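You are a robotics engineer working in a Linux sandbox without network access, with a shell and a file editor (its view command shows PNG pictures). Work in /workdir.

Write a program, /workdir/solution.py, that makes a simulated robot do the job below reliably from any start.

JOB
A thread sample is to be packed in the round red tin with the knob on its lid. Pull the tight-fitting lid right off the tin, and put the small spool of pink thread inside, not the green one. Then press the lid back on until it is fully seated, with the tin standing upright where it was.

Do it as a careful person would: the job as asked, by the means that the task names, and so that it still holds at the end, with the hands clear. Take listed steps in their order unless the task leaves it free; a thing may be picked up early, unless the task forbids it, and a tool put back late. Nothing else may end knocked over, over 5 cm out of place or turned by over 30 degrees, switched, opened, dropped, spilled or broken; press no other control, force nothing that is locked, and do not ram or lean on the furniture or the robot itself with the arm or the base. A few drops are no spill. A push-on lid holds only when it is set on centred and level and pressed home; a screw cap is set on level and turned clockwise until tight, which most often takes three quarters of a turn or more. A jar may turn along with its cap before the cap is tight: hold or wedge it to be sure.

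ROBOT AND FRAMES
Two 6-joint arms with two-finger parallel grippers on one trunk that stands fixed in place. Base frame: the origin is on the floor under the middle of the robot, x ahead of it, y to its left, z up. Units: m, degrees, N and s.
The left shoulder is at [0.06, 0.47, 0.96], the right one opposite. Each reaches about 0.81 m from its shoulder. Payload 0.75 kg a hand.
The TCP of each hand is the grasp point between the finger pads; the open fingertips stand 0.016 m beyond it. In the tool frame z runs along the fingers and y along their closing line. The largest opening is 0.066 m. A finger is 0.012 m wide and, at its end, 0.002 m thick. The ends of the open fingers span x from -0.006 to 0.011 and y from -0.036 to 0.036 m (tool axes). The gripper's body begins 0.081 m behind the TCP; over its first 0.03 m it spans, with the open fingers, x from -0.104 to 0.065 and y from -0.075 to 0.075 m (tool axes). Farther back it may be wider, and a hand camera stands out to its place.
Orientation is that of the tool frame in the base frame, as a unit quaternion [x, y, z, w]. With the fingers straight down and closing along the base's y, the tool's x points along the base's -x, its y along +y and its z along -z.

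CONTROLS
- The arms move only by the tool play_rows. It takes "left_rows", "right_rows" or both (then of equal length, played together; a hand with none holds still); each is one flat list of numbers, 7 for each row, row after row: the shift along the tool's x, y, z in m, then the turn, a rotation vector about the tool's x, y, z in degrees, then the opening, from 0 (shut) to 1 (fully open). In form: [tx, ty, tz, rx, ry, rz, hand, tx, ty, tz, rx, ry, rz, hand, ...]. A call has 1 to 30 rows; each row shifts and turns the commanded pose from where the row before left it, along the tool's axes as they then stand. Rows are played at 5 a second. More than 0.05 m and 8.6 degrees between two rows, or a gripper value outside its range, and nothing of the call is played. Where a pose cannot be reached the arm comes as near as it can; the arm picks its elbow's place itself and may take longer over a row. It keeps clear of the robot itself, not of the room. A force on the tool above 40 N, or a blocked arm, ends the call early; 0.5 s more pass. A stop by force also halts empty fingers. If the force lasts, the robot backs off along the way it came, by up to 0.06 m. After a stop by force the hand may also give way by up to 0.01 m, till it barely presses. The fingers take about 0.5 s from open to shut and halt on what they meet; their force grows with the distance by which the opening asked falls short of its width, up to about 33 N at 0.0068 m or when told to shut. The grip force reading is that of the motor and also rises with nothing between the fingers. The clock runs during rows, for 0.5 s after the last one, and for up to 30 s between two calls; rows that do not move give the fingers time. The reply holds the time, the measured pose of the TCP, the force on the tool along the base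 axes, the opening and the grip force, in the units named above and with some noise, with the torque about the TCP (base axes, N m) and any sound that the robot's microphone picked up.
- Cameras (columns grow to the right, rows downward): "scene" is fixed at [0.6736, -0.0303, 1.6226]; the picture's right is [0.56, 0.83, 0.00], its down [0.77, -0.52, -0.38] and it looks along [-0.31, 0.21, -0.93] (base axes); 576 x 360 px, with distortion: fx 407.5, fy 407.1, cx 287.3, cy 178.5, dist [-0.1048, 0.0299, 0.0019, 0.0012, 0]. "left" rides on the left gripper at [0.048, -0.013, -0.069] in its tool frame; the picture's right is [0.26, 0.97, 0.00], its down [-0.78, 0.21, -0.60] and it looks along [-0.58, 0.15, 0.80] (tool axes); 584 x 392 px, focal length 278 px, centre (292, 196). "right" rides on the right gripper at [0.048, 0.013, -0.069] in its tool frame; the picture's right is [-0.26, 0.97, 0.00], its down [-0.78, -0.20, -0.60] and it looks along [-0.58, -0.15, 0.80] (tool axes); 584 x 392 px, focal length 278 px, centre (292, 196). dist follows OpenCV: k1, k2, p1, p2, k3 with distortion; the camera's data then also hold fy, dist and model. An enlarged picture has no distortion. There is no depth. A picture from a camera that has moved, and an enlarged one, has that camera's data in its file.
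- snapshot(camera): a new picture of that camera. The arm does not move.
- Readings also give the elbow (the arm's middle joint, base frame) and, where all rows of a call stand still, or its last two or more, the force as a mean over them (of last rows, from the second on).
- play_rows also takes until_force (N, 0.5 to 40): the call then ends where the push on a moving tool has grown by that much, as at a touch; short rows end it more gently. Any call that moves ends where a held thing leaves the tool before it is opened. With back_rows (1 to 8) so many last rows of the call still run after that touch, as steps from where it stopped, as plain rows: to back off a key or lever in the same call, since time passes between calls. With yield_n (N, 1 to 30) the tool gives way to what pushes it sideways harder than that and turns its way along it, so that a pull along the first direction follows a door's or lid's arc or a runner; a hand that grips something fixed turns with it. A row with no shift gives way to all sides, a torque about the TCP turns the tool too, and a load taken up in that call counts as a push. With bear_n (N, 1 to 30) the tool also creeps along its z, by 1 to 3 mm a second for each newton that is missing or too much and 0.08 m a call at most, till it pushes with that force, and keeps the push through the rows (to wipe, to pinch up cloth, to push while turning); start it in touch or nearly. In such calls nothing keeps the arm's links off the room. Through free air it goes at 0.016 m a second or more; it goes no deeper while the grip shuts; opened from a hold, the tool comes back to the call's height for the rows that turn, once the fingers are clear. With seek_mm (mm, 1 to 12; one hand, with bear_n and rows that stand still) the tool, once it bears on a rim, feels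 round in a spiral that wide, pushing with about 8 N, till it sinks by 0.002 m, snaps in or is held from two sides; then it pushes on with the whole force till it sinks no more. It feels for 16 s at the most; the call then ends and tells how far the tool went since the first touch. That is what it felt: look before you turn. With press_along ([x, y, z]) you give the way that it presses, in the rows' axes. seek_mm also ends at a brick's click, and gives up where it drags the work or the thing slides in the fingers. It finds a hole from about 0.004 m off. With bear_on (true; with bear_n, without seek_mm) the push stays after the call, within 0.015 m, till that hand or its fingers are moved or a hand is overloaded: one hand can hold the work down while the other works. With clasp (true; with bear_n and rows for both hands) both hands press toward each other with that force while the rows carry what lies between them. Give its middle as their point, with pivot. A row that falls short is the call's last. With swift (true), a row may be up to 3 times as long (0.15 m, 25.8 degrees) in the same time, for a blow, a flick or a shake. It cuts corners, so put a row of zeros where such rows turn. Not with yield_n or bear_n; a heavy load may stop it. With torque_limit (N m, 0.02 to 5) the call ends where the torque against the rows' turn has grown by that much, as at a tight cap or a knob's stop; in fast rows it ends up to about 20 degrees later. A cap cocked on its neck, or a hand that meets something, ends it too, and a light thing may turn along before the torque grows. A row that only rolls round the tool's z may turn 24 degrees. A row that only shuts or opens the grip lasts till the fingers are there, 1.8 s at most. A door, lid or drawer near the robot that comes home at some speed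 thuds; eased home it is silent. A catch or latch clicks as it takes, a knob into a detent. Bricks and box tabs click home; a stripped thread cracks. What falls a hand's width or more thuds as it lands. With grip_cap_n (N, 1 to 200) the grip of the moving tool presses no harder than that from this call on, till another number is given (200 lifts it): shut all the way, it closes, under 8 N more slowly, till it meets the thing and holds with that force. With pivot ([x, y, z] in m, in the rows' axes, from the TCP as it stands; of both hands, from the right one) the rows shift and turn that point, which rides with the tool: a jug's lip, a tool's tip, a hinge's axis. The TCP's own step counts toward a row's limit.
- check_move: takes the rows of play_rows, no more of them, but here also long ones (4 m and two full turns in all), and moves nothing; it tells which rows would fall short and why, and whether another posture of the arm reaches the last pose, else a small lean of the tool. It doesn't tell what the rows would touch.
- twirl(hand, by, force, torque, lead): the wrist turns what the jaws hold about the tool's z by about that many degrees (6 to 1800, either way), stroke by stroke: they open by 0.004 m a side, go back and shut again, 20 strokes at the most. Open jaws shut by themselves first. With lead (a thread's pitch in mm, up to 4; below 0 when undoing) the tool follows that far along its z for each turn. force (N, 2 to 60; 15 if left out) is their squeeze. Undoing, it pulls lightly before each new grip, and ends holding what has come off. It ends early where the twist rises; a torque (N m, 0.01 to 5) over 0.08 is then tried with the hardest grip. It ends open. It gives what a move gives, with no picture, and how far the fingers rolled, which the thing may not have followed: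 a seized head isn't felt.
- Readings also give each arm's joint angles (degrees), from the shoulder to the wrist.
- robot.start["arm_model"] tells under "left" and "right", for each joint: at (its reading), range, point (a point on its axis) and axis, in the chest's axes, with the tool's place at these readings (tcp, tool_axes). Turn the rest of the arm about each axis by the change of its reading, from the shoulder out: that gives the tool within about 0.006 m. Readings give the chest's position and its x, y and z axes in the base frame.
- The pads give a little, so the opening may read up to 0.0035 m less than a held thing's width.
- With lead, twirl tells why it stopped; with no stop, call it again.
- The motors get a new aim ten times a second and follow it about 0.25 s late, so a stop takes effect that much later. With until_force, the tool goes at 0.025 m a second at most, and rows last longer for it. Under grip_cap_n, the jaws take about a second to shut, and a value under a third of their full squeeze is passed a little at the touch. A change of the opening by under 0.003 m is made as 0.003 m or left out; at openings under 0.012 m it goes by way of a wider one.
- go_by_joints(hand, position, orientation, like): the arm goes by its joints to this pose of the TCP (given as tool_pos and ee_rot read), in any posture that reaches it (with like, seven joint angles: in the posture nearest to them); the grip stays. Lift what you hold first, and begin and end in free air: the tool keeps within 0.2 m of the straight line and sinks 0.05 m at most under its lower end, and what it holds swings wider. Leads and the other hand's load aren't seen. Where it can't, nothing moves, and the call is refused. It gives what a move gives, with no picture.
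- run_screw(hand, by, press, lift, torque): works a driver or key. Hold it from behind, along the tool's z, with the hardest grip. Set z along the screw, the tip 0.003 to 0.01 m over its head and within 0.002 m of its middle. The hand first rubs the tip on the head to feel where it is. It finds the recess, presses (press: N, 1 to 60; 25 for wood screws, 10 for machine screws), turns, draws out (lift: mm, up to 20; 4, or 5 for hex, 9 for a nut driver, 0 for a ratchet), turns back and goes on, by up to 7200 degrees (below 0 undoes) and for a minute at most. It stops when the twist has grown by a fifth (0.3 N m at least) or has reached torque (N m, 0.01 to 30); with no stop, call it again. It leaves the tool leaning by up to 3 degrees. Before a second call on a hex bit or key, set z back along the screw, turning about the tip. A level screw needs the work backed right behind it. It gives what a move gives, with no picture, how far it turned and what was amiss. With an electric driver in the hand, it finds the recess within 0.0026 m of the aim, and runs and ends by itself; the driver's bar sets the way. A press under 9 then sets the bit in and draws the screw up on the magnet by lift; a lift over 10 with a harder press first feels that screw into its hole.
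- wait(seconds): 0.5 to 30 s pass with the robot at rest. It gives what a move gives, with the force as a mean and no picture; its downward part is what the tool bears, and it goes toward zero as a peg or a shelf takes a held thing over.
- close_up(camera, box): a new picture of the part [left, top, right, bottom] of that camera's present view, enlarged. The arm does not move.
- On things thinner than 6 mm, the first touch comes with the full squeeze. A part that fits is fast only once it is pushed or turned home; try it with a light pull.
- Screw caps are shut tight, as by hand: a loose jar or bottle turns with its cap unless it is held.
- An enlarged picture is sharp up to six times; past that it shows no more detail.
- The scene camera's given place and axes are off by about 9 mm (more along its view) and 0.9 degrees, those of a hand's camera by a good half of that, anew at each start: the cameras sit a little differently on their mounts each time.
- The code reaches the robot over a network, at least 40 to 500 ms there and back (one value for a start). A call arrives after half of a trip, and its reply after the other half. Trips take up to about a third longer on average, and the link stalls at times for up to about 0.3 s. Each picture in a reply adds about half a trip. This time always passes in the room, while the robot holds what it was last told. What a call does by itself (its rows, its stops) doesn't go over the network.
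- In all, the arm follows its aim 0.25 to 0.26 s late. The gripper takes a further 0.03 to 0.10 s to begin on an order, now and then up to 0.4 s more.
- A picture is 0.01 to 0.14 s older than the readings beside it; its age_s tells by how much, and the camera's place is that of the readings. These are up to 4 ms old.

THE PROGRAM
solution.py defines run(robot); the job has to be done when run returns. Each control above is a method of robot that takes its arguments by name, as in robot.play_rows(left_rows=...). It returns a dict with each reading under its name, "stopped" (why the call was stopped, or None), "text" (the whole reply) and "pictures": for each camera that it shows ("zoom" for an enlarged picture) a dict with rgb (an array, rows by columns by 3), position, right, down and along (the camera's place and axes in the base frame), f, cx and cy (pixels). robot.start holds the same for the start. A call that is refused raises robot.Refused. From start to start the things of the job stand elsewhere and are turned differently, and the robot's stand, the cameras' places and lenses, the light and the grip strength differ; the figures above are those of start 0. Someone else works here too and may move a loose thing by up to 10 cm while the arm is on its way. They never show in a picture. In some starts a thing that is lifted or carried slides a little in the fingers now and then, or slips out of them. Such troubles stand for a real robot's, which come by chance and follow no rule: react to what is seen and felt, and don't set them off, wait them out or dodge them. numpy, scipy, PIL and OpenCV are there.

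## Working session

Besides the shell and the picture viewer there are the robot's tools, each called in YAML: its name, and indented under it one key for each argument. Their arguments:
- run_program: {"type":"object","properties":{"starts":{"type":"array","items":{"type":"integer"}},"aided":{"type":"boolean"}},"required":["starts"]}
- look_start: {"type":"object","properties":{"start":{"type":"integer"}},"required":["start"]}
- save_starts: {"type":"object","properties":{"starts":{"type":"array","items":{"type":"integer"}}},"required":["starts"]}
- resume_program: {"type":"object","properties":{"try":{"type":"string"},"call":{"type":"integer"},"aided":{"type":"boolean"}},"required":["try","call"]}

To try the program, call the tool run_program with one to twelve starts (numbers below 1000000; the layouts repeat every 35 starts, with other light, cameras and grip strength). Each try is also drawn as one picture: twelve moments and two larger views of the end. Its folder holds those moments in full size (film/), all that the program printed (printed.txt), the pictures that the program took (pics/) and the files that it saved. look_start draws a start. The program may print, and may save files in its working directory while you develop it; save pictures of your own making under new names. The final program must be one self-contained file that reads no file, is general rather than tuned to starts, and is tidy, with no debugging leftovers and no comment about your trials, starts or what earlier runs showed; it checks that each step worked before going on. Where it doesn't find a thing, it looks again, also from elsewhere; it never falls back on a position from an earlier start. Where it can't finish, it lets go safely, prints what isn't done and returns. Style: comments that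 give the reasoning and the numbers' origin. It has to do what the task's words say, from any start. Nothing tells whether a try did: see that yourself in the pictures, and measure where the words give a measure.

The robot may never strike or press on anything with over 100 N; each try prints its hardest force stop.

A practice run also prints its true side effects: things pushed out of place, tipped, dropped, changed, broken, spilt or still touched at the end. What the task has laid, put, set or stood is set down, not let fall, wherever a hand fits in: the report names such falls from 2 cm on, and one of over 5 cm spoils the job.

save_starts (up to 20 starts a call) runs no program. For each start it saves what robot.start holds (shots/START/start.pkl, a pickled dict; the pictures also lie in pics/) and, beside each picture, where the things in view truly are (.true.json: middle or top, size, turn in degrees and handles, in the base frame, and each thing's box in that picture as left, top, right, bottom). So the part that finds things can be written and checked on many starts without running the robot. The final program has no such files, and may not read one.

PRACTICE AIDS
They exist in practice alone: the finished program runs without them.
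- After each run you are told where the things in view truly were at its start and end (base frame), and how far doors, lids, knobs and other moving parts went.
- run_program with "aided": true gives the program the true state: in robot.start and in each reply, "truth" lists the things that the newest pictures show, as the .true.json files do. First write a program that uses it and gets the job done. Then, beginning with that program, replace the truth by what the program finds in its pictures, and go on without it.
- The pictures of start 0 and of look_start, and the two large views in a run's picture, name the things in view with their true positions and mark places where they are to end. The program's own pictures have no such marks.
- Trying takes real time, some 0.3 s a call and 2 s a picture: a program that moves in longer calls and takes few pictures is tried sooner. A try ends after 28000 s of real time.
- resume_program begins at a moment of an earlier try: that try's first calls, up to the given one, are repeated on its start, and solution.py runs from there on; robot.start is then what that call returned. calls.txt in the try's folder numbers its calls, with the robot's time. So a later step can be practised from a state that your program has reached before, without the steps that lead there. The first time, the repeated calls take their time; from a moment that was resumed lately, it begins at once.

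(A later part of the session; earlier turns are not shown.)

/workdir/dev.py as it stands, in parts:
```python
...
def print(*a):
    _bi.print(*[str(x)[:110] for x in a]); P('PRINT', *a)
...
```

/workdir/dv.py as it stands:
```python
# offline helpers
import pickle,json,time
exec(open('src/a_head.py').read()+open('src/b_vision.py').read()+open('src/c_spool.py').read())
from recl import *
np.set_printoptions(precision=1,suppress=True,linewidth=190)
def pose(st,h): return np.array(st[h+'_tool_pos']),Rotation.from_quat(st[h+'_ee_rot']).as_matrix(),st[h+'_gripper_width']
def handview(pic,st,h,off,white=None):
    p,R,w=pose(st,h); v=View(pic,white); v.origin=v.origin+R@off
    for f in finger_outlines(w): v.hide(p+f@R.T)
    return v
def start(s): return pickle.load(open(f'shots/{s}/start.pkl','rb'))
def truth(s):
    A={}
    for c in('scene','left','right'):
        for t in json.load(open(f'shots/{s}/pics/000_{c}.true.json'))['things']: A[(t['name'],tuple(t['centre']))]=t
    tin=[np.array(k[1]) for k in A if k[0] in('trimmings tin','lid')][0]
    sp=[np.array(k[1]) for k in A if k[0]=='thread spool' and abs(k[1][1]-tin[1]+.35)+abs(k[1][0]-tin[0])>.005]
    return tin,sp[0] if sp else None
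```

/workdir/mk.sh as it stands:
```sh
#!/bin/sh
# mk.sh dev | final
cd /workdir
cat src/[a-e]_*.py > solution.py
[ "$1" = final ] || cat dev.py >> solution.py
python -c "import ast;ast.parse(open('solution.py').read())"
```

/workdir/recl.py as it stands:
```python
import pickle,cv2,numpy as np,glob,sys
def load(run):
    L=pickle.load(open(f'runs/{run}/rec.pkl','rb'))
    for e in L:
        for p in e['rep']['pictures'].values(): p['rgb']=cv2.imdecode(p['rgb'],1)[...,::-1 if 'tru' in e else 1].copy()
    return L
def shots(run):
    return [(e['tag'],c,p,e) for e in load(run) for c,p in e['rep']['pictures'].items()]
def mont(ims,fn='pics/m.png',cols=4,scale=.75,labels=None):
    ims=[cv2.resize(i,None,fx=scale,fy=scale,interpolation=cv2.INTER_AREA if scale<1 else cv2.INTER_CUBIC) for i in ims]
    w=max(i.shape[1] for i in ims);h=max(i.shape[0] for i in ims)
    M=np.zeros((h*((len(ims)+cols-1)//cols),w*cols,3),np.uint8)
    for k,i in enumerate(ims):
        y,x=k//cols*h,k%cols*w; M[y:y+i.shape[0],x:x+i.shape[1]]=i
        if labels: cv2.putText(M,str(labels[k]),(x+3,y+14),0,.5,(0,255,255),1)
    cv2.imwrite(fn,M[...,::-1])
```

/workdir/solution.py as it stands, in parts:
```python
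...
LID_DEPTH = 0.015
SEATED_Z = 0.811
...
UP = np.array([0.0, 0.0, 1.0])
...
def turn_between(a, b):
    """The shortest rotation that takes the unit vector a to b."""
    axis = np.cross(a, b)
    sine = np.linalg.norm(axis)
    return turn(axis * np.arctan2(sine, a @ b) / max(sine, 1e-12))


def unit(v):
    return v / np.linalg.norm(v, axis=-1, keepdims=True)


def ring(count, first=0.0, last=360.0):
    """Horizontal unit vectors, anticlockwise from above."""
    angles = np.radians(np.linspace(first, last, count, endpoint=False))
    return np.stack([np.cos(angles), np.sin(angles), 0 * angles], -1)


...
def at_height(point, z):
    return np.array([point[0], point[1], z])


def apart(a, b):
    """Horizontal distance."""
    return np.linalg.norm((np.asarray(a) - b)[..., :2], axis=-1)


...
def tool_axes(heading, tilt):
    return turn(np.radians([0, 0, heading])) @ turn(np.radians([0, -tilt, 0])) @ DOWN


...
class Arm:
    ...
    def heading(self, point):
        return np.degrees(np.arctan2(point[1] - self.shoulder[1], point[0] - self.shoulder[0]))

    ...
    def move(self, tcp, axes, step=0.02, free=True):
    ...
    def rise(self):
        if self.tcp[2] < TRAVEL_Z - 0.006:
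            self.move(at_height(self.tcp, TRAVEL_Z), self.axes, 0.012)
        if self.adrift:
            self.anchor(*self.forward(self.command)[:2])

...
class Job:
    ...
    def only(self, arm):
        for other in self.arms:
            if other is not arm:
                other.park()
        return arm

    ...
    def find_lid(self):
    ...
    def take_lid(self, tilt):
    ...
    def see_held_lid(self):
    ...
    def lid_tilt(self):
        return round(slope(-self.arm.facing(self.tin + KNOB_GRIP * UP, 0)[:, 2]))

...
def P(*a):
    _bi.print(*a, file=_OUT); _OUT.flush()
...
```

View /workdir/runs/013_start8/film.png

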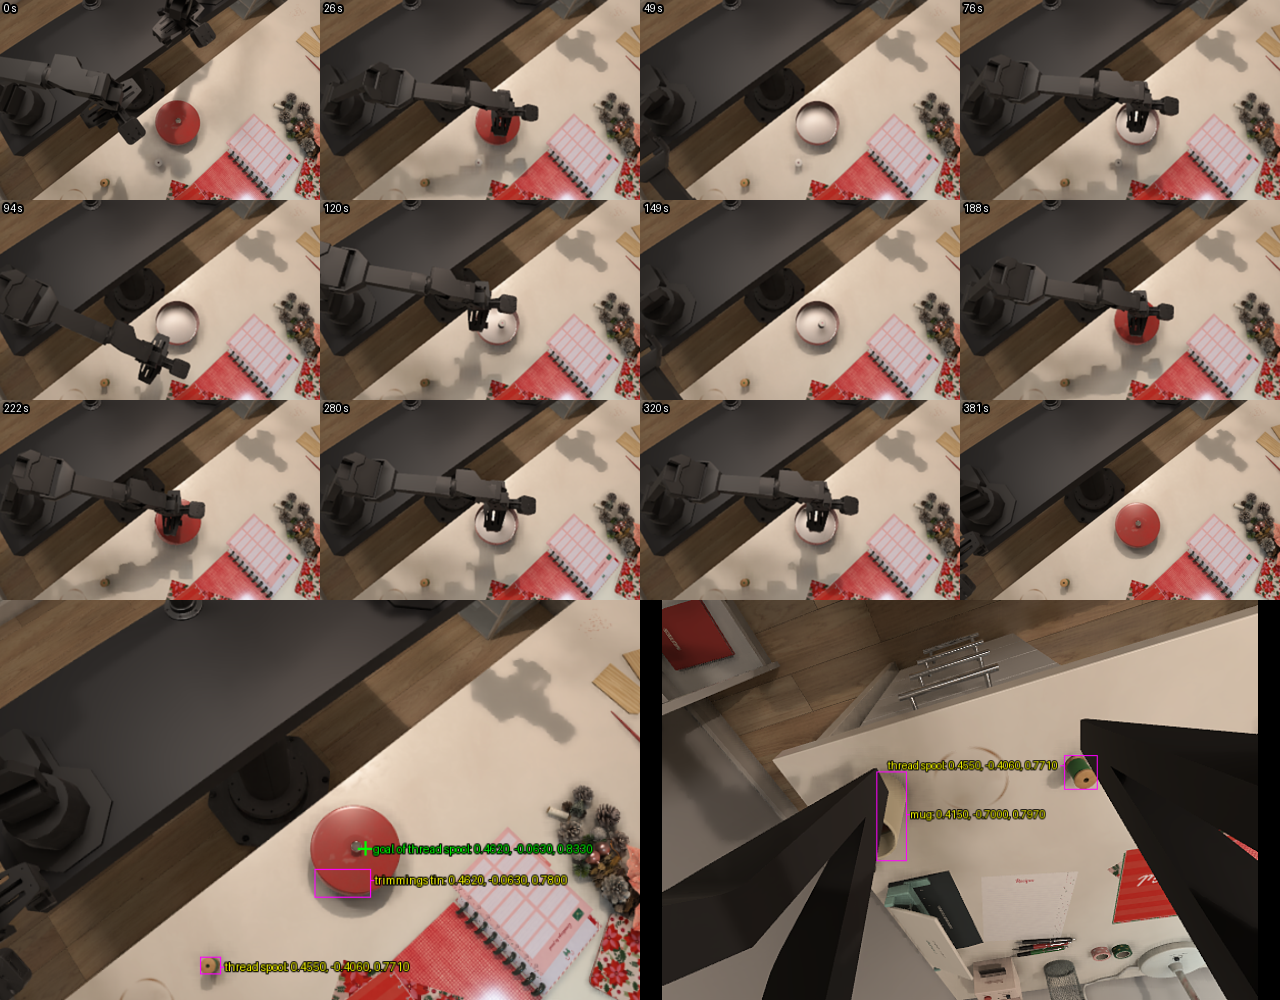

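```bash
cd /workdir && cut -c1-170 runs/013_start8/out.txt | sed -n 150,260p | grep -vE 'fit rim' | cut -c1-165; cat > t1.py <<'E'
from dv import *
L=load('013_start8')
idx=[i for i,e in enumerate(L) if e['rep']['pictures'] and i>0]
print(idx)
ims=[];lab=[]
for i in [7,35,70]+[j for j in idx if j>135][:5]:
    for c,p in L[i]['rep']['pictures'].items(): ims.append(p['rgb']);lab.append(i)
mont(ims,labels=lab,cols=3,scale=.8)
E
python t1.py
```

```text
== see_held_lid t=229.6 call=126
  [126] fit lid [456.6 -53.9 843.3] n [0.3 0.7] sup 0.89 vs true [ 2.6  0.1 -0.7]
  mv r [457.3 -58.9 853.6] e [-0.7  0.1  0.8] r 0.3 F [15.5, 16.9, -4.6] w 0.019 tin [451. -59. 780.] lid-tin [ 4. -1. 22.] tilt 0
  mv r [458.6 -58.3 846.6] e [0.6 0.7 6.8] r 0.8 F [1.0, 1.8, 7.5] w 0.019 tin [451. -59. 780.] lid-tin [ 5.  0. 15.] tilt 1
  mv r [460.2 -57.7 846.8] e [ 2.2  1.3 12. ] r 1.3 F [-2.0, -2.1, 12.9] w 0.019 tin [451. -59. 780.] lid-tin [ 7.  0. 14.] tilt 1
  lowered 15.0
  press 14 [] [463.  -56.3 845. ] F [-2.4, -4.8, 15.9] d [ 0.1 -0.9 -0.3  0.  -0.1 -0.2] tin [452. -58. 780.] lid-tin [ 8.  0. 13.] tilt 2
  press 3 [] [462.5 -56.7 844.7] F [-4.0, -5.0, 8.6] d [ 0.1 -0.9 -0.3  0.  -0.3 -0.2] tin [452. -58. 780.] lid-tin [ 7.  0. 13.] tilt 2
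  mv r [456.6 -58.4 848.8] e [ -5.9  -1.7 -16.2] r 2.2 F [-1.1, -1.8, -11.0] w 0.0192 tin [451. -59. 780.] lid-tin [ 2. -1. 17.] tilt 4
  anchor r [459.9 -55.5 865.5]
PRINT Trying again, because the lid does not slip over the rim.
== recover t=243.1 call=134
  mv r [ 583.5 -503.6  865.9] e [-1.   0.4  0.9] r 0.6 F [-22.5, 2.1, -2.9] w 0.019 tin [451. -59. 780.] lid-tin [ 123. -444.   34.] tilt 21
  mv r [ 585.5 -505.   847.5] e [ 1.  -1.   1.6] r 0.6 F [5.2, -0.2, 5.2] w 0.019 tin [451. -59. 780.] lid-tin [ 125. -446.   16.] tilt 21
  mv r [ 585.  -503.8  825.3] e [ 0.5  0.2 -0.6] r 0.4 F [-6.2, -0.5, 2.5] w 0.019 tin [451. -59. 780.] lid-tin [ 124. -445.   -6.] tilt 22
  mv r [ 587.  -504.   811.5] e [2.5 0.  5.6] r 0.5 F [4.4, -0.5, 9.5] w 0.019 tin [451. -59. 780.] lid-tin [ 126. -445.  -20.] tilt 18
  mv r [ 587.5 -503.9  807.1] e [3.  0.1 6.2] r 0.8 F [0.3, -0.6, 7.6] w 0.019 tin [451. -59. 780.] lid-tin [ 128. -445.  -25.] tilt 15
  mv r [ 587.8 -503.9  803.7] e [3.3 0.1 7.8] r 0.9 F [0.9, 0.4, 9.3] w 0.019 tin [451. -59. 780.] lid-tin [ 128. -445.  -29.] tilt 12
  mv r [ 587.8 -503.7  798.9] e [3.3 0.3 8. ] r 1.4 F [3.6, -1.4, 11.0] w 0.019 tin [451. -59. 780.] lid-tin [ 129. -445.  -34.] tilt 8
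  mv r [ 587.1 -503.2  792.6] e [2.6 0.8 6.7] r 0.6 F [-21.5, 1.4, 5.1] w 0.019 tin [451. -59. 780.] lid-tin [ 129. -444.  -40.] tilt 4
  mv r [ 587.3 -503.4  786.5] e [2.8 0.6 5.6] r 0.8 F [-9.2, 1.8, 7.9] w 0.019 tin [451. -59. 780.] lid-tin [ 130. -445.  -46.] tilt 0
  mv r [ 587.7 -503.7  786.2] e [ 3.2  0.3 10.3] r 0.9 F [-10.1, 2.0, 15.7] w 0.019 tin [451. -59. 780.] lid-tin [ 130. -445.  -46.] tilt 0
  lowered -0.7
  mv r [ 587.1 -503.6  867.3] e [-0.9 -3.8  2.3] r 0.5 F [-5.2, 0.6, -8.2] w 0.0528 
  let go [] tin [451. -59. 780.] lid-tin [ 130. -449.  -46.] tilt 0 0
== lay_lid_aside t=274.3 call=149
== find_lid t=274.3 call=149
  mv r [441.6 -73.4 930.6] e [0.2 0.2 2.2] r 0.2 F [-18.5, -20.5, -5.6] w 0.066 
  [150] fit lid [ 558.4 -184.   829.8] n [1.  0.4] sup 0.25 vs true [-22.6 324.   64.8]
  mv r [ 391.1 -205.5  965.3] e [1.  1.  5.3] r 1.1 F [14.2, 12.0, 1.9] w 0.066 
  anchor r [ 272.8 -516.4 1027.6]
  mv r [ 653.5 -269.2  872.1] e [-0.1 -0.1 -1.2] r 0.3 F [-28.4, -9.7, -1.4] w 0.066 
  [155] fit lid [ 713.6 -262.4  814.6] n [4.1 2.1] sup 0.22 vs true [132.6 245.6  49.6]
  mv r [ 340.4 -179.3 1032.1] e [ 0.5 -0.2  4.7] r 0.8 F [11.7, 10.6, 2.4] w 0.066 
  mv r [ 664.5 -247.8  909.4] e [-0.6  0.7  1. ] r 0.5 F [-26.6, -10.2, -3.8] w 0.066 
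  [159] fit lid [ 800.2 -245.3  774.1] n [ 5.5 -4.5] sup 0.25 vs true [219.2 262.7   9.1]
  mv r [ 307.9 -338.  1033.1] e [-0.1 -1.   5.7] r 1.3 F [11.2, 5.9, 3.7] w 0.066 
  mv r [ 583.6 -505.3  886.2] e [ 0.6 -0.2  1.2] r 0.5 F [-24.8, 2.0, -2.8] w 0.066 
  [163] fit lid [ 584.  -507.7  765.2] n [ 0.3 -0.3] sup 0.97 vs true [3.  0.3 0.2]
== close_tin t=313.9 call=164
== find_rim t=313.9 call=164
  mv r [446.8 -68.8 928.6] e [-0.3 -1.1  0.6] r 0.4 F [-19.5, -21.3, -6.8] w 0.066 
  mv r [453.5 -56.1 869.6] e [-2.1  2.   1.2] r 0.0 F [4.6, 4.8, 5.4] w 0.066 
== find_lid t=322.7 call=168
  mv r [ 570.6 -506.   885.9] e [-0.5  0.7  0.8] r 0.3 F [-23.5, 2.3, -2.6] w 0.066 
  [169] fit lid [ 583.6 -507.1  765.7] n [ 0.4 -0.4] sup 0.97 vs true [2.6 0.9 0.7]
== take_lid t=328.6 call=170
  mv r [ 580.9 -507.5  863.8] e [-0.5  0.  -1.2] r 0.3 F [6.5, 0.2, 5.8] w 0.066 
  mv r [ 581.2 -506.1  855.6] e [-0.2  1.4 -0.1] r 0.2 F [3.9, -1.4, 4.9] w 0.066 
  [172] fit lid [ 583.2 -507.3  765.4] n [ 0.2 -0.3] sup 0.97 vs true [2.2 0.7 0.4]
  mv r [ 582.6 -506.3  814.5] e [-2.1  1.4 -1.1] r 0.4 F [-2.1, -0.2, 3.9] w 0.066 
  [174] fit lid [ 582.7 -507.3  766.1] n [-0.  -0.3] sup 0.97 vs true [1.7 0.7 1.1]
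  mv r [ 585.7 -507.7  794.1] e [-0.3  0.  -0.3] r 0.1 F [1.7, 0.4, 3.9] w 0.066 
  [176] fit lid [ 582.4 -507.4  766.2] n [-0.1 -0.2] sup 0.95 vs true [1.4 0.6 1.2]
  mv r [ 587.4 -506.5  788. ] e [1.1 1.3 1.5] r 0.5 F [7.2, -1.9, 4.9] w 0.066 
  took w 0.019 [ 587.  -506.9  786.8]
  mv r [ 582.8 -505.9  794.2] e [ -4.2   1.1 -12.6] r 1.6 F [-3.9, -0.5, -10.0] w 0.019 tin [451. -59. 780.] lid-tin [ 125. -447.  -38.] tilt 1
  mv r [ 580.2 -505.4  853.2] e [ -2.6   0.5 -11.8] r 1.0 F [-3.1, 0.8, -9.0] w 0.019 tin [451. -59. 780.] lid-tin [ 122. -446.   21.] tilt 2
  mv r [455.7 -56.1 863.3] e [-2.2 -0.3 -1.7] r 0.2 F [-19.8, -21.6, -3.2] w 0.019 tin [451. -59. 780.] lid-tin [-2.  0. 32.] tilt 1
== see_held_lid t=354.4 call=183
  [183] fit lid [452.4 -59.3 843.1] n [-0.4 -0.6] sup 0.91 vs true [ 3.4 -0.3  0.1]
  mv r [457.  -56.7 850.6] e [-1.2 -1.  -0.4] r 0.3 F [-19.9, -21.4, -1.3] w 0.019 tin [451. -59. 780.] lid-tin [-1. -1. 19.] tilt 0
  mv r [457.1 -57.1 832.8] e [-1.1 -1.4 -5.2] r 0.3 F [-7.7, -7.7, 2.5] w 0.019 tin [451. -59. 780.] lid-tin [-1. -1.  2.] tilt 0
  mv r [459.2 -55.2 832.9] e [ 1.   0.5 -0.1] r 0.4 F [-20.4, -20.1, 1.1] w 0.019 tin [452. -59. 780.] lid-tin [1. 1. 2.] tilt 1
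  mv r [459.5 -55.  831.2] e [1.3 0.7 3.2] r 0.7 F [-3.5, -4.3, 8.7] w 0.019 tin [453. -58. 780.] lid-tin [ 0.  0. -0.] tilt 0
  mv r [459.6 -54.8 831.1] e [1.4 0.9 8.1] r 0.6 F [-13.7, -15.7, 8.2] w 0.019 tin [453. -58. 780.] lid-tin [ 0.  0. -0.] tilt 0
  lowered 1.1
  press 14 ['snap'] [461.2 -53.1 831.2] F [-13.2, -13.2, 15.4] d [-0.1 -0.2 -1.4  0.   0.5  0. ] tin [454. -56. 780.] lid-tin [ 0.  0. -0.] tilt 0
  press 5 ['snap'] [461.3 -52.9 831.2] F [-20.9, -21.1, 6.8] d [-0.1 -0.3 -1.3 -0.   0.5  0. ] tin [455. -56. 780.] lid-tin [ 0.  0. -0.] tilt 0
  mv r [460.4 -52.9 852.1] e [  6.2  -7.9 -12.9] r 1.5 F [1.2, 1.7, -8.4] w 0.066 
  anchor r [462.1 -52.2 860.8]
  let go ['snap'] tin [462. -63. 780.] lid-tin [ 0.  0. -0.] tilt 0 0
  mv r [454.8 -59.7 862.7] e [-0.3 -0.9 -7.3] r 0.5 F [5.0, 5.0, -5.3] w 0.066 
  [196] fit lid [465.7 -62.6 810.7] n [0.4 0. ] sup 0.95 vs true [ 3.7  0.4 -0.3]
  mv r [ 399.7 -196.1  962.7] e [0.4 0.8 2.7] r 0.2 F [14.6, 12.6, 0.3] w 0.066 
  anchor r [ 273.2 -517.4 1027.6]
PRINT done
END t 380.7 tin [462. -63. 780.] lid-tin [ 0.  0. -0.] tilt 0
[3, 5, 7, 9, 11, 13, 15, 20, 35, 37, 39, 42, 44, 46, 48, 64, 66, 68, 70, 73, 75, 77, 84, 93, 102, 110, 118, 126, 150, 153, 155, 157, 159, 161, 163, 165, 167, 169, 172, 174, 176, 183, 196]
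```

View /workdir/pics/m.png

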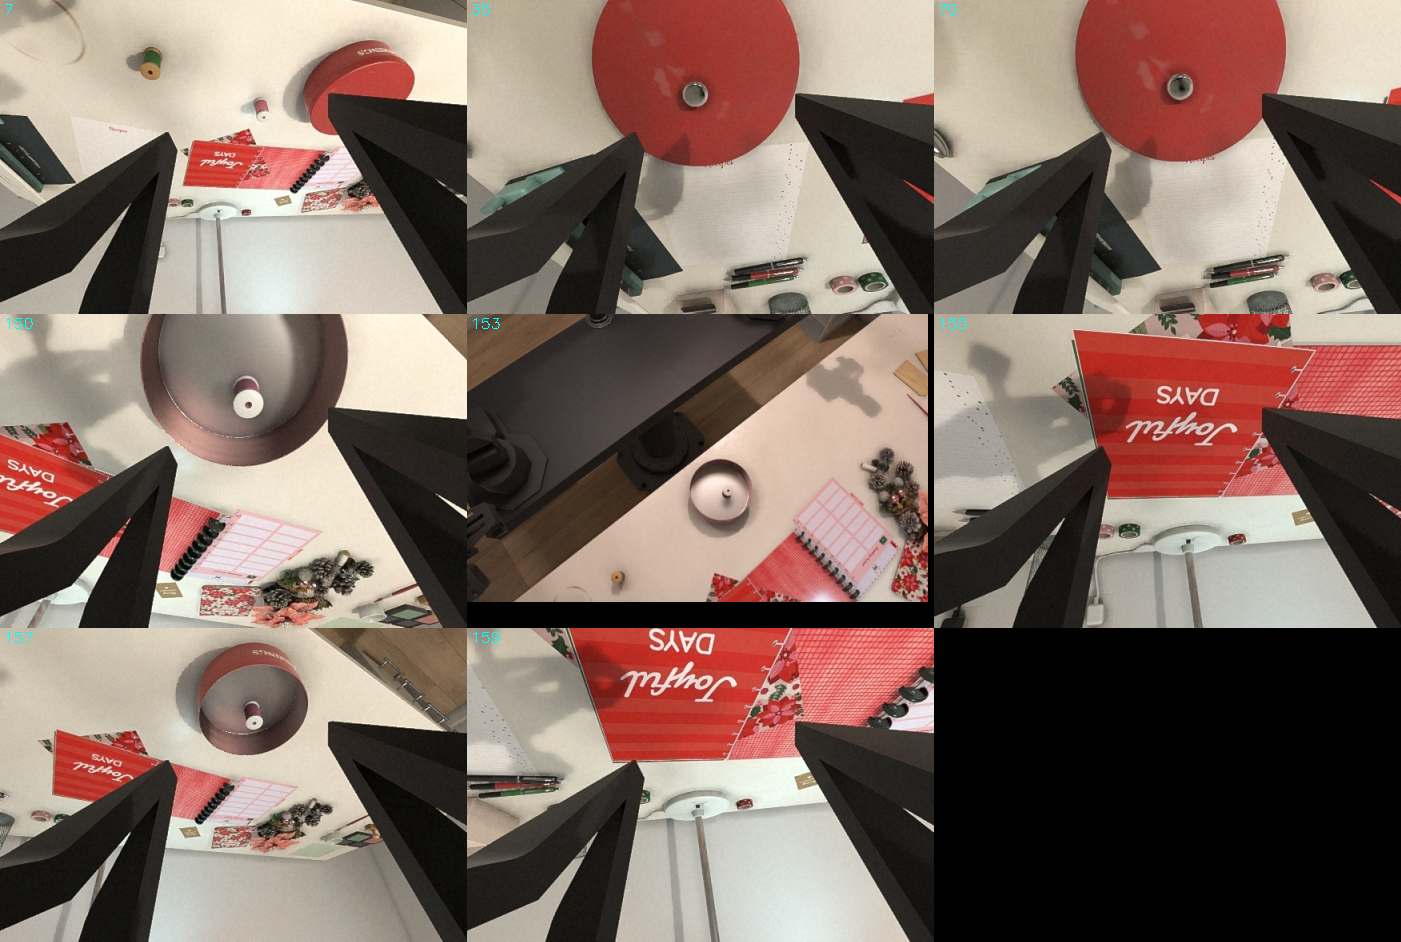

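```bash
cd /workdir && cat > exp1.py <<'E'

def _exp(job, R):
    job.only(None); job.find_lid()
    arm, tilt = job.arm, job.lid_tilt()
    job.take_lid(tilt)
    bias = job.tin - R.c('tri'); bias[2] = 0
    out = ring(1, arm.heading(job.tin))[0]; side = np.cross(UP, out)
    def pose(centre, normal):
        axes = tool_axes(arm.heading(job.tin), tilt)
        axes = turn_between(axes @ job.held.normal, normal) @ axes
        return centre - axes @ job.held.centre, axes
    res = {}
    for err in [(0,0),(.003,0),(-.003,0),(0,.003),(0,-.003),(.003,.003),(-.003,-.003)]:
        for name, u in (('straight', None), ('far', out), ('near', -out), ('side', side)):
            job.see_held_lid()
            t0 = R.c('tri')
            seat = at_height(t0 + bias + err[0]*out + err[1]*side, SEATED_Z)
            P('TRIAL', name, err)
            if u is None:
                tcp, axes = pose(seat, UP)
                arm.move(tcp + 0.035*UP, axes, 0.01); arm.move(tcp + 0.021*UP, axes, 0.005)
            else:
                n = unit(UP + np.tan(np.radians(5))*u)
                arm.move(*pose(seat + 0.006*u + 0.035*UP, n), 0.01)
                arm.move(*pose(seat + 0.006*u + 0.012*UP, n), 0.005, free=False)
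                arm.move(*pose(seat - 0.003*u + 0.008*UP, n), 0.003, free=False)
                arm.move(*pose(seat - 0.003*u + 0.003*UP, UP), 0.003, free=False)
                tcp, axes = pose(seat - 0.002*u, UP)
            arm.move(tcp - 0.002*UP, axes, 0.004, free=False)
            h = (R.c('lid') - R.c('tri'))[2]*1000 - 33
            res.setdefault(name, []).append(f"{h:.0f}/{apart(R.c('tri'), t0)*1000:.0f}")
            arm.move(arm.tcp + 0.025*UP, arm.axes, 0.004, free=False)
            arm.rise()
            if arm.width < 0.01 or R.tru['lid']['tilt'] > 15: break
        else: continue
        break
    for k, v in res.items(): _bi.print(k, *v)
Job.work = lambda job: _exp(job, _R)
E
./mk.sh && cat exp1.py >> solution.py
```

```text
(no output)
```

run_program:
  starts: [8,3,12]
  aided: true

```text
start 8: the program ran to its end; ended at 305 s after 169 calls; force stops 0; side effects: trim tin/cap is still touched; picture: runs/014_start8/film.png
truly, at the start (base frame, m): trimmings tin middle [0.455, -0.056, 0.78], turned -90.0 degrees; thread spool middle [0.524, -0.208, 0.771], turned 156.0 degrees; lid middle [0.455, -0.056, 0.813], turned -90.0 degrees; thread spool middle [0.455, -0.406, 0.771], turned -90.0 degrees
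truly, at the end (base frame, m): trimmings tin middle [0.474, -0.037, 0.78], turned -90.0 degrees; thread spool middle [0.524, -0.208, 0.771], turned 156.0 degrees; lid middle [0.482, -0.036, 0.822], turned -89.0 degrees; planner back cover middle [0.783, -0.068, 0.755], turned to 184.8 degrees (shut 0.0, open 190.0); disc planner middle [0.781, 0.031, 0.766], turned -89.0 degrees; card list page middle [0.748, 0.136, 0.758], its own corners [[0.626, 0.226, 0.754], [0.634, 0.046, 0.762], [0.869, 0.057, 0.763], [0.861, 0.236, 0.754]], 100% lying open; cards divider middle [0.749, 0.137, 0.757], its own corners [[0.627, 0.224, 0.753], [0.637, 0.044, 0.762], [0.871, 0.057, 0.762], [0.861, 0.237, 0.753]], 100% lying open; card list page middle [0.75, 0.135, 0.758], its own corners [[0.627, 0.223, 0.753], [0.638, 0.044, 0.762], [0.873, 0.059, 0.762], [0.861, 0.238, 0.753]], 100% lying open; floral sheet middle [0.748, -0.216, 0.751], its own corners [[0.604, -0.208, 0.75], [0.701, -0.36, 0.75], [0.899, -0.233, 0.75], [0.802, -0.081, 0.755]], 100% lying open; lined notes page middle [0.779, 0.118, 0.758], its own corners [[0.659, 0.211, 0.753], [0.663, 0.031, 0.763], [0.898, 0.037, 0.763], [0.894, 0.217, 0.753]], 100% lying open; menu divider middle [0.78, 0.12, 0.757], its own corners [[0.659, 0.211, 0.752], [0.663, 0.031, 0.762], [0.898, 0.037, 0.762], [0.893, 0.226, 0.752]], 100% lying open; planner front cover middle [0.778, 0.13, 0.755], turned to 184.8 degrees (shut -2.0, open 190.0); striped divider middle [0.779, -0.242, 0.752], its own corners [[0.668, -0.15, 0.754], [0.655, -0.329, 0.751], [0.89, -0.346, 0.751], [0.902, -0.166, 0.752]], 100% lying open; thread spool middle [0.455, -0.406, 0.771], turned -90.0 degrees; budget divider middle [0.786, -0.245, 0.751], its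 own corners [[0.674, -0.153, 0.753], [0.662, -0.332, 0.751], [0.896, -0.348, 0.75], [0.908, -0.168, 0.751]], 100% lying open; birch stick middle [0.676, 0.332, 0.757], turned -152.0 degrees
truly, parts that move: planner back cover turns from 0 (shut) to 190 (open) degrees: 184.8 at the start, 184.8 to 184.8 on the way, 184.8 at the end; planner front cover turns from -2 (shut) to 190 (open) degrees: 184.8 at the start, 184.8 to 184.8 on the way, 184.8 at the end
CRASH , in move
    joints = self.inverse(point - self.bias, self.lean_at(point).T @ turn(share * spin) @ self.axes, joints)
  File "solution.py", line 371, in inverse
    raise Setback(f"the {self.name} arm cannot reach {np.round(tcp, 3)}")
<run_path>.Setback: the right arm cannot reach [ 0.5 -0.   0.8]

start 3: the program ran to its end; ended at 365 s after 208 calls; force stops 0; side effects: trim tin/cap is still touched; picture: runs/014_start3/film.png
truly, at the start (base frame, m): trimmings tin middle [0.505, 0.266, 0.78], turned -90.0 degrees; thread spool middle [0.414, 0.125, 0.771], turned 68.0 degrees; thread spool middle [0.505, -0.084, 0.771], turned -90.0 degrees; lid middle [0.505, 0.266, 0.813], turned -90.0 degrees
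truly, at the end (base frame, m): trimmings tin middle [0.52, 0.229, 0.78], turned -92.0 degrees; thread spool middle [0.414, 0.125, 0.771], turned 68.0 degrees; lid middle [0.517, 0.219, 0.852], turned -96.0 degrees; birch stick middle [0.726, 0.382, 0.757], turned -152.0 degrees; card list page middle [0.798, 0.186, 0.758], its own corners [[0.676, 0.276, 0.754], [0.684, 0.096, 0.762], [0.919, 0.107, 0.763], [0.911, 0.286, 0.754]], 100% lying open; cards divider middle [0.799, 0.187, 0.757], its own corners [[0.677, 0.274, 0.753], [0.687, 0.094, 0.762], [0.921, 0.107, 0.762], [0.911, 0.287, 0.753]], 100% lying open; card list page middle [0.8, 0.185, 0.758], its own corners [[0.677, 0.273, 0.753], [0.688, 0.094, 0.762], [0.923, 0.109, 0.762], [0.911, 0.288, 0.753]], 100% lying open; frosted pine cone middle [0.773, 0.366, 0.77], turned -90.0 degrees; frosted cone pick middle [0.745, 0.412, 0.773], turned -90.0 degrees; thread spool middle [0.505, -0.084, 0.771], turned -90.0 degrees; birch stick middle [0.763, 0.402, 0.756], turned -152.0 degrees; lined notes page middle [0.829, 0.168, 0.758], its own corners [[0.709, 0.261, 0.753], [0.713, 0.081, 0.763], [0.948, 0.087, 0.763], [0.944, 0.267, 0.753]], 100% lying open; planner front cover middle [0.828, 0.18, 0.755], turned to 184.8 degrees (shut -2.0, open 190.0); mug middle [0.465, -0.65, 0.797], turned -110.0 degrees; menu divider middle [0.83, 0.17, 0.757], its own corners [[0.709, 0.261, 0.752], [0.713, 0.081, 0.762], [0.948, 0.087, 0.762], [0.943, 0.276, 0.752]], 100% lying open; wool pompom middle [0.812, 0.348, 0.764], turned -89.0 degrees
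truly, parts that move: planner front cover turns from -2 (shut) to 190 (open) degrees: 184.8 at the start, 184.8 to 184.8 on the way, 184.8 at the end
straight 10/2 14/0 11/0 11/0 13/0 14/0 14/0
far -0/1 14/0 1/5 1/3 14/2 14/0 15/1
near -0/5 -0/8 1/1 -0/4 13/8 -0/6 14/9
side -0/1 10/0 1/4 1/1 1/5 14/0 14/0
not done

start 12: the program ran to its end; ended at 354 s after 201 calls; force stops 0; side effects: trim tin/cap is still touched; picture: runs/014_start12/film.png
truly, at the start (base frame, m): trimmings tin middle [0.455, 0.037, 0.78], turned -90.0 degrees; thread spool middle [0.374, -0.087, 0.771], turned -161.0 degrees; lid middle [0.455, 0.037, 0.813], turned -90.0 degrees; thread spool middle [0.455, -0.313, 0.771], turned -90.0 degrees
truly, at the end (base frame, m): thread spool middle [0.374, -0.087, 0.771], turned -161.0 degrees; lid middle [0.468, 0.051, 0.843], turned -91.0 degrees; card list page middle [0.748, 0.136, 0.758], its own corners [[0.626, 0.226, 0.754], [0.634, 0.046, 0.762], [0.869, 0.057, 0.763], [0.861, 0.236, 0.754]], 100% lying open; card list page middle [0.75, 0.135, 0.758], its own corners [[0.627, 0.223, 0.753], [0.638, 0.044, 0.762], [0.873, 0.059, 0.762], [0.861, 0.238, 0.753]], 100% lying open; disc planner middle [0.781, 0.031, 0.766], turned -89.0 degrees; mug middle [0.415, -0.7, 0.797], turned -110.0 degrees; lined notes page middle [0.779, 0.118, 0.758], its own corners [[0.659, 0.211, 0.753], [0.663, 0.031, 0.763], [0.898, 0.037, 0.763], [0.894, 0.217, 0.753]], 100% lying open; planner back cover middle [0.783, -0.068, 0.755], turned to 184.8 degrees (shut 0.0, open 190.0); thread spool middle [0.455, -0.313, 0.771], turned -90.0 degrees; floral sheet middle [0.748, -0.216, 0.751], its own corners [[0.604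, -0.208, 0.75], [0.701, -0.36, 0.75], [0.899, -0.233, 0.75], [0.802, -0.081, 0.755]], 100% lying open; striped divider middle [0.779, -0.242, 0.752], its own corners [[0.668, -0.15, 0.754], [0.655, -0.329, 0.751], [0.89, -0.346, 0.751], [0.902, -0.166, 0.752]], 100% lying open; teaspoon middle [0.5, -0.765, 0.757], turned -2.0 degrees; budget divider middle [0.786, -0.245, 0.751], its own corners [[0.674, -0.153, 0.753], [0.662, -0.332, 0.751], [0.896, -0.348, 0.75], [0.908, -0.168, 0.751]], 100% lying open
truly, parts that move: planner front cover turns from -2 (shut) to 190 (open) degrees: 184.8 at the start, 184.8 to 184.8 on the way, 184.8 at the end; planner back cover turns from 0 (shut) to 190 (open) degrees: 184.8 at the start, 184.8 to 184.8 on the way, 184.8 at the end
straight 8/0 11/0 13/0 13/0 4/1 13/2 5/1
far 1/0 3/1 2/6 13/2 2/5 13/0 3/3
near 1/4 1/7 4/1 12/5 2/2 5/2 4/1
side 4/2 6/1 3/2 3/1 3/1 12/0 4/3
not done
```

```bash
cd /workdir && grep -E 'TRIAL|mv' runs/014_start3/out.txt | sed -E 's/  mv l \[[^]]*\] //; s/w 0.0[0-9]* tin//; s/F \[[^,]*, [^,]*,/Fz/' | sed -n 8,125p
```

```text
TRIAL straight (0, 0)
e [ 0.   0.6 -0.1] r 0.3 Fz -9.3]  [505. 267. 780.] lid-tin [ 1.  0. 34.] tilt 0
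e [-1.  -0.5 -0. ] r 0.3 Fz 4.3]  [505. 267. 780.] lid-tin [ 0. -2. 20.] tilt 0
e [ 1.4 -1.8 12.9] r 1.1 Fz 21.4]  [507. 266. 780.] lid-tin [ 0. -2. 10.] tilt 3
e [ 0.8  3.2 -1.3] r 0.5 Fz -8.1]  [507. 266. 780.] lid-tin [ 1.  2. 34.] tilt 3
TRIAL far (0, 0)
e [ 0.3 -0.4 -3.1] r 0.3 Fz -2.3]  [507. 266. 780.] lid-tin [ 6. -4. 32.] tilt 5
e [ 1.  -0.2 -0.7] r 0.3 Fz 3.6]  [507. 266. 780.] lid-tin [ 7. -4. 11.] tilt 5
e [ 1.8 -0.5  1.1] r 0.5 Fz -4.9]  [506. 266. 780.] lid-tin [0. 0. 9.] tilt 5
e [ 1.8 -0.   1.1] r 0.1 Fz -5.8]  [506. 266. 780.] lid-tin [0. 0. 3.] tilt 0
e [1.2 0.6 2.4] r 0.2 Fz 8.5]  [506. 266. 780.] lid-tin [ 0.  0. -0.] tilt 0
e [-1.9 -0.7 -1.3] r 0.4 Fz -9.0]  [506. 266. 780.] lid-tin [-2.  0. 23.] tilt 0
e [-1.   0.3 -1.4] r 0.2 Fz -8.0]  [506. 266. 780.] lid-tin [-3.  0. 32.] tilt 0
TRIAL near (0, 0)
e [ 1.  -1.2  0.8] r 0.2 Fz -3.2]  [506. 266. 780.] lid-tin [-5. -1. 35.] tilt 5
e [ 1.2 -1.   5.5] r 0.5 Fz 13.6]  [506. 266. 780.] lid-tin [-5. -1. 17.] tilt 5
e [3.  0.3 1.2] r 1.0 Fz 2.4]  [512. 262. 780.] lid-tin [-1.  1.  8.] tilt 5
e [ 1.3 -0.6  2. ] r 0.4 Fz 0.7]  [511. 263. 780.] lid-tin [-1.  0.  5.] tilt 0
e [ 2.4 -0.8  1.9] r 0.4 Fz 12.2]  [510. 263. 780.] lid-tin [ 0.  0. -0.] tilt 0
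e [-0.6  0.2  0.8] r 0.5 Fz -9.9]  [509. 263. 780.] lid-tin [ 1.  0. 25.] tilt 0
e [ 0.1  0.9 -0.1] r 0.4 Fz -10.1]  [509. 263. 780.] lid-tin [ 1.  1. 33.] tilt 1
TRIAL side (0, 0)
e [1.8 1.  1.3] r 0.4 Fz -3.8]  [509. 263. 780.] lid-tin [ 4.  6. 35.] tilt 4
e [ 1.5  1.  -0.6] r 0.4 Fz 6.6]  [509. 263. 780.] lid-tin [ 3.  5. 10.] tilt 5
e [ 2.6  4.8 -0.8] r 0.5 Fz 6.1]  [509. 262. 780.] lid-tin [0. 2. 6.] tilt 5
e [ 1.2  3.9 -0.9] r 0.3 Fz 3.0]  [509. 262. 780.] lid-tin [0. 0. 2.] tilt 0
e [1.5 2.7 2. ] r 0.4 Fz 10.6]  [509. 262. 780.] lid-tin [ 0.  0. -0.] tilt 0
e [-1.1 -0.9 -0.7] r 0.4 Fz -9.0]  [509. 262. 780.] lid-tin [ 0. -1. 24.] tilt 0
e [-0.9 -0.5  0.9] r 0.1 Fz -9.1]  [509. 262. 780.] lid-tin [-1. -1. 35.] tilt 1
TRIAL straight (0.003, 0)
e [ 0.1  1.2 -0.4] r 0.4 Fz -1.3]  [509. 262. 780.] lid-tin [ 3. -1. 34.] tilt 1
e [ 0.2 -0.5 -2.2] r 0.3 Fz 4.2]  [509. 262. 780.] lid-tin [ 2. -3. 18.] tilt 0
e [ 2.  -1.3 15.9] r 1.3 Fz 26.5]  [509. 262. 780.] lid-tin [ 4. -5. 14.] tilt 0
e [ 0.6 -1.5 -0. ] r 0.4 Fz -9.7]  [509. 262. 780.] lid-tin [ 5. -6. 38.] tilt 0
TRIAL far (0.003, 0)
e [ 1.  -0.1  1.4] r 0.2 Fz -1.2]  [509. 262. 780.] lid-tin [10. -5. 36.] tilt 5
e [-1.7  0.2  0.5] r 0.3 Fz 7.2]  [509. 262. 780.] lid-tin [ 7. -5. 12.] tilt 5
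e [ 2.6 -1.4  5. ] r 1.2 Fz 0.5]  [509. 262. 780.] lid-tin [ 3. -3. 13.] tilt 4
e [ 2.7  0.1 12.1] r 1.0 Fz 6.7]  [509. 262. 780.] lid-tin [ 3. -2. 15.] tilt 1
e [ 2.1 -0.  15.7] r 1.3 Fz 21.6]  [509. 262. 780.] lid-tin [ 3. -3. 14.] tilt 0
e [-0.6 -2.3 -0.1] r 0.4 Fz -8.6]  [509. 262. 780.] lid-tin [ 2. -5. 38.] tilt 0
TRIAL near (0.003, 0)
e [-0.6  0.1  0.4] r 0.4 Fz -4.1]  [509. 262. 780.] lid-tin [-4. -1. 35.] tilt 5
e [0.3 1.3 2.4] r 0.3 Fz 9.7]  [509. 262. 780.] lid-tin [-3.  0. 14.] tilt 5
e [0.4 1.7 0.5] r 0.2 Fz 0.6]  [515. 258. 780.] lid-tin [-1.  0.  8.] tilt 5
e [1.1 0.2 0.6] r 0.1 Fz -0.6]  [515. 258. 780.] lid-tin [1. 0. 3.] tilt 0
e [ 1.1 -0.4  2.1] r 0.3 Fz 10.0]  [515. 257. 780.] lid-tin [ 0.  0. -0.] tilt 0
e [-0.3 -0.7  0. ] r 0.2 Fz -9.9]  [514. 257. 780.] lid-tin [ 0.  0. 25.] tilt 0
e [ 0.5 -0.3 -1. ] r 0.1 Fz -10.3]  [514. 257. 780.] lid-tin [ 1. -1. 32.] tilt 0
TRIAL side (0.003, 0)
e [ 0.1 -0.1  0.1] r 0.2 Fz -1.3]  [514. 257. 780.] lid-tin [ 5.  3. 34.] tilt 5
e [0.6 0.6 3.8] r 0.4 Fz 11.6]  [514. 257. 780.] lid-tin [ 5.  3. 15.] tilt 5
e [3.1 6.1 4.6] r 1.1 Fz 12.6]  [514. 257. 780.] lid-tin [ 4.  1. 12.] tilt 5
e [4.5 4.7 8. ] r 0.9 Fz 14.8]  [514. 257. 780.] lid-tin [ 5. -1. 11.] tilt 4
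e [ 4.2  3.8 12.8] r 1.4 Fz 17.0]  [514. 257. 780.] lid-tin [ 5. -1. 10.] tilt 4
e [-2.7 -5.8  0.6] r 0.6 Fz -7.7]  [514. 257. 780.] lid-tin [ 3. -7. 35.] tilt 4
TRIAL straight (-0.003, 0)
e [-1.   0.3 -0.4] r 0.1 Fz -4.2]  [514. 257. 780.] lid-tin [-5. -1. 34.] tilt 1
e [-0.4  0.3  1. ] r 0.3 Fz 3.9]  [514. 257. 780.] lid-tin [-4. -1. 22.] tilt 1
e [ 2.8  0.2 12.9] r 1.1 Fz 19.8]  [514. 257. 780.] lid-tin [-1. -2. 11.] tilt 3
e [-0.5  0.   0.6] r 0.4 Fz -8.3]  [515. 256. 780.] lid-tin [-2.  0. 36.] tilt 3
TRIAL far (-0.003, 0)
e [-1.1 -0.3 -2.2] r 0.1 Fz -1.0]  [515. 256. 780.] lid-tin [ 1. -3. 32.] tilt 5
e [ 1.2 -0.4  1.3] r 0.3 Fz 8.3]  [515. 256. 780.] lid-tin [ 4. -4. 13.] tilt 5
e [2.  0.3 2. ] r 0.5 Fz -5.0]  [511. 257. 780.] lid-tin [ 0.  0. 10.] tilt 5
e [1.4 0.8 1.8] r 0.4 Fz -5.0]  [511. 257. 780.] lid-tin [-1. -1.  4.] tilt 0
e [0.6 1.3 3.5] r 0.5 Fz 8.9]  [510. 257. 780.] lid-tin [ 0. -1.  1.] tilt 0
e [-0.8 -0.9  0.2] r 0.5 Fz -9.5]  [510. 257. 780.] lid-tin [ 0. -1. 26.] tilt 0
e [-0.4  0.1 -0.5] r 0.1 Fz -10.2]  [510. 257. 780.] lid-tin [-1. -1. 32.] tilt 0
TRIAL near (-0.003, 0)
e [ 0.4 -0.4  3.2] r 0.5 Fz -5.1]  [510. 257. 780.] lid-tin [-9.  1. 37.] tilt 5
e [0.7 0.7 2.5] r 0.4 Fz 6.2]  [510. 257. 780.] lid-tin [-9.  1. 14.] tilt 5
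e [0.5 1.8 1. ] r 0.2 Fz 0.1]  [510. 256. 780.] lid-tin [-1.  0.  8.] tilt 5
e [0.1 0.9 0.5] r 0.2 Fz 0.3]  [510. 256. 780.] lid-tin [0. 0. 3.] tilt 0
e [1.2 0.4 3.3] r 0.5 Fz 4.9]  [510. 256. 780.] lid-tin [ 0. -1.  1.] tilt 0
e [-0.6  0.  -0.3] r 0.1 Fz -9.0]  [510. 256. 780.] lid-tin [-1.  0. 25.] tilt 0
e [-0.8  0.2 -0.5] r 0.2 Fz -9.2]  [510. 256. 780.] lid-tin [-1.  0. 32.] tilt 0
TRIAL side (-0.003, 0)
e [0.8 0.8 2.3] r 0.3 Fz -9.3]  [510. 256. 780.] lid-tin [-1.  6. 36.] tilt 5
e [2.1 0.8 1.6] r 0.3 Fz 5.7]  [510. 256. 780.] lid-tin [ 0.  5. 12.] tilt 5
e [ 1.5  3.  -0.4] r 0.4 Fz 2.1]  [506. 254. 780.] lid-tin [0. 1. 6.] tilt 5
e [1.  1.5 1.1] r 0.4 Fz 3.3]  [507. 254. 780.] lid-tin [-1. -1.  4.] tilt 1
e [0.9 0.6 3.3] r 0.4 Fz 7.6]  [507. 254. 780.] lid-tin [ 0. -1.  1.] tilt 1
e [ 0.4 -0.1  0.7] r 0.1 Fz -9.4]  [507. 254. 780.] lid-tin [ 0.  0. 27.] tilt 1
e [ 1.  -0.6  0.5] r 0.1 Fz -8.6]  [507. 254. 780.] lid-tin [ 1. -1. 33.] tilt 1
TRIAL straight (0, 0.003)
e [0.9 0.9 0.6] r 0.3 Fz -1.4]  [507. 254. 780.] lid-tin [ 2.  2. 35.] tilt 0
e [0.2 0.5 0.9] r 0.5 Fz 5.1]  [507. 254. 780.] lid-tin [ 1.  1. 21.] tilt 0
e [ 1.8 -0.1 13.2] r 1.0 Fz 20.4]  [507. 254. 780.] lid-tin [ 2.  0. 11.] tilt 2
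e [-0.2 -1.8  0.2] r 0.3 Fz -10.9]  [507. 253. 780.] lid-tin [ 2.  0. 36.] tilt 2
TRIAL far (0, 0.003)
e [ 0.1  1.1 -0.5] r 0.1 Fz -1.4]  [507. 253. 780.] lid-tin [ 6. -1. 34.] tilt 5
e [1.3 0.4 2.6] r 0.2 Fz 9.9]  [507. 253. 780.] lid-tin [ 7. -1. 15.] tilt 5
e [ 1.2 -1.2  3.1] r 0.6 Fz -5.4]  [506. 254. 780.] lid-tin [ 0. -1. 11.] tilt 4
e [ 0.9 -0.3  3.3] r 0.3 Fz -4.5]  [506. 254. 780.] lid-tin [-1. -1.  6.] tilt 1
e [-1.1  1.1  3.2] r 0.3 Fz 7.2]  [504. 254. 780.] lid-tin [0. 0. 1.] tilt 1
e [-0.3  0.2  0.5] r 0.3 Fz -10.9]  [504. 254. 780.] lid-tin [ 0.  1. 26.] tilt 1
e [ 0.  -0.1  0.7] r 0.2 Fz -9.7]  [504. 254. 780.] lid-tin [ 0.  1. 34.] tilt 1
TRIAL near (0, 0.003)
e [0.5 0.8 3.5] r 0.1 Fz -3.8]  [504. 254. 780.] lid-tin [-5.  3. 38.] tilt 5
e [0.6 0.6 0.9] r 0.2 Fz 5.6]  [504. 254. 780.] lid-tin [-5.  2. 12.] tilt 5
e [-1.8  1.3 -0.2] r 0.4 Fz 1.3]  [505. 253. 780.] lid-tin [0. 0. 7.] tilt 5
e [-1.1  0.3 -0.7] r 0.3 Fz 0.2]  [506. 253. 780.] lid-tin [0. 0. 2.] tilt 0
e [ 0.7 -0.6  2.4] r 0.6 Fz 13.4]  [507. 252. 780.] lid-tin [-1.  0. -0.] tilt 0
e [-0.7 -0.3 -1.1] r 0.4 Fz -9.0]  [507. 253. 780.] lid-tin [-1.  0. 24.] tilt 0
e [-0.5  0.3 -1.7] r 0.1 Fz -9.6]  [507. 253. 780.] lid-tin [-1.  0. 31.] tilt 0
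TRIAL side (0, 0.003)
e [ 1.   0.9 -0.7] r 0.0 Fz -1.2]  [507. 253. 780.] lid-tin [ 3.  7. 33.] tilt 5
e [-0.1  0.2  0.7] r 0.3 Fz 6.0]  [507. 253. 780.] lid-tin [ 2.  6. 11.] tilt 5
e [ 1.2  2.7 -0.4] r 0.2 Fz 5.1]  [507. 253. 780.] lid-tin [-1.  0.  6.] tilt 5
e [0.7 2.  0.2] r 0.4 Fz 3.3]  [507. 252. 780.] lid-tin [-1.  0.  3.] tilt 0
e [0.5 1.  3.2] r 0.4 Fz 7.3]  [507. 252. 780.] lid-tin [0. 0. 1.] tilt 1
e [-1.2 -0.7  0.1] r 0.6 Fz -8.5]  [507. 252. 780.] lid-tin [-1.  0. 26.] tilt 0
e [-1.1  0.1 -1.1] r 0.4 Fz -10.1]  [507. 252. 780.] lid-tin [-2.  0. 32.] tilt 0
TRIAL straight (0, -0.003)
e [-0.2  2.5 -1. ] r 0.4 Fz -1.8]  [507. 252. 780.] lid-tin [-2. -2. 33.] tilt 0
e [-0.  -0.   0.1] r 0.6 Fz 4.2]  [507. 252. 780.] lid-tin [-2. -5. 20.] tilt 0
e [ 1.6 -0.2 16. ] r 1.1 Fz 23.0]  [507. 252. 780.] lid-tin [ 0. -6. 13.] tilt 1
```

```bash
cd /workdir && cat > exp1.py <<'E'

def _exp(job, R):
    job.only(None); job.find_lid()
    arm, tilt = job.arm, job.lid_tilt() + 5
    job.take_lid(tilt)
    bias = job.tin - R.c('tri'); bias[2] = 0
    out = ring(1, arm.heading(job.tin))[0]; side = np.cross(UP, out)
    def pose(mouth, normal):
        axes = tool_axes(arm.heading(job.tin), tilt)
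        axes = turn_between(axes @ job.held.normal, normal) @ axes
        return mouth + LID_DEPTH*normal - axes @ job.held.centre, axes
    res = {}
    for err in [(0,0),(.004,0),(-.004,0),(0,.004),(0,-.004),(.003,.003),(-.003,-.003),(.003,-.003),(-.003,.003)]:
        for name, u in (('far', out), ('near', -out), ('side', side)):
            job.see_held_lid()
            t0 = R.c('tri')
            rim = at_height(t0 + bias + err[0]*out + err[1]*side, SEATED_Z)
            P('TRIAL', name, err)
            n = unit(UP + np.tan(np.radians(7))*u)
            arm.move(*pose(rim + 0.010*u + 0.022*UP, n), 0.01)
            arm.move(*pose(rim + 0.010*u - 0.002*UP, n), 0.005, free=False)
            arm.move(*pose(rim - 0.004*u - 0.004*UP, n), 0.003, free=False)
            arm.move(*pose(rim - 0.007*u - 0.012*UP, UP), 0.003, free=False)
            arm.move(*pose(rim - 0.007*u - 0.017*UP, UP), 0.003, free=False)
            h = (R.c('lid') - R.c('tri'))[2]*1000 - 33
            res.setdefault(name, []).append(f"{h:.0f}/{apart(R.c('tri'), t0)*1000:.0f}")
            arm.move(*pose(at_height(job.tin, SEATED_Z) - 0.013*UP, UP), 0.003, free=False)
            arm.move(arm.tcp + 0.025*UP, arm.axes, 0.004, free=False)
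            arm.rise()
            if arm.width < 0.01 or R.tru['lid']['tilt'] > 15: break
        else: continue
        break
    for k, v in res.items(): _bi.print(k, *v)
    job.only(None)
Job.work = lambda job: _exp(job, _R)
E
./mk.sh && cat exp1.py >> solution.py
```

```text
(no output)
```

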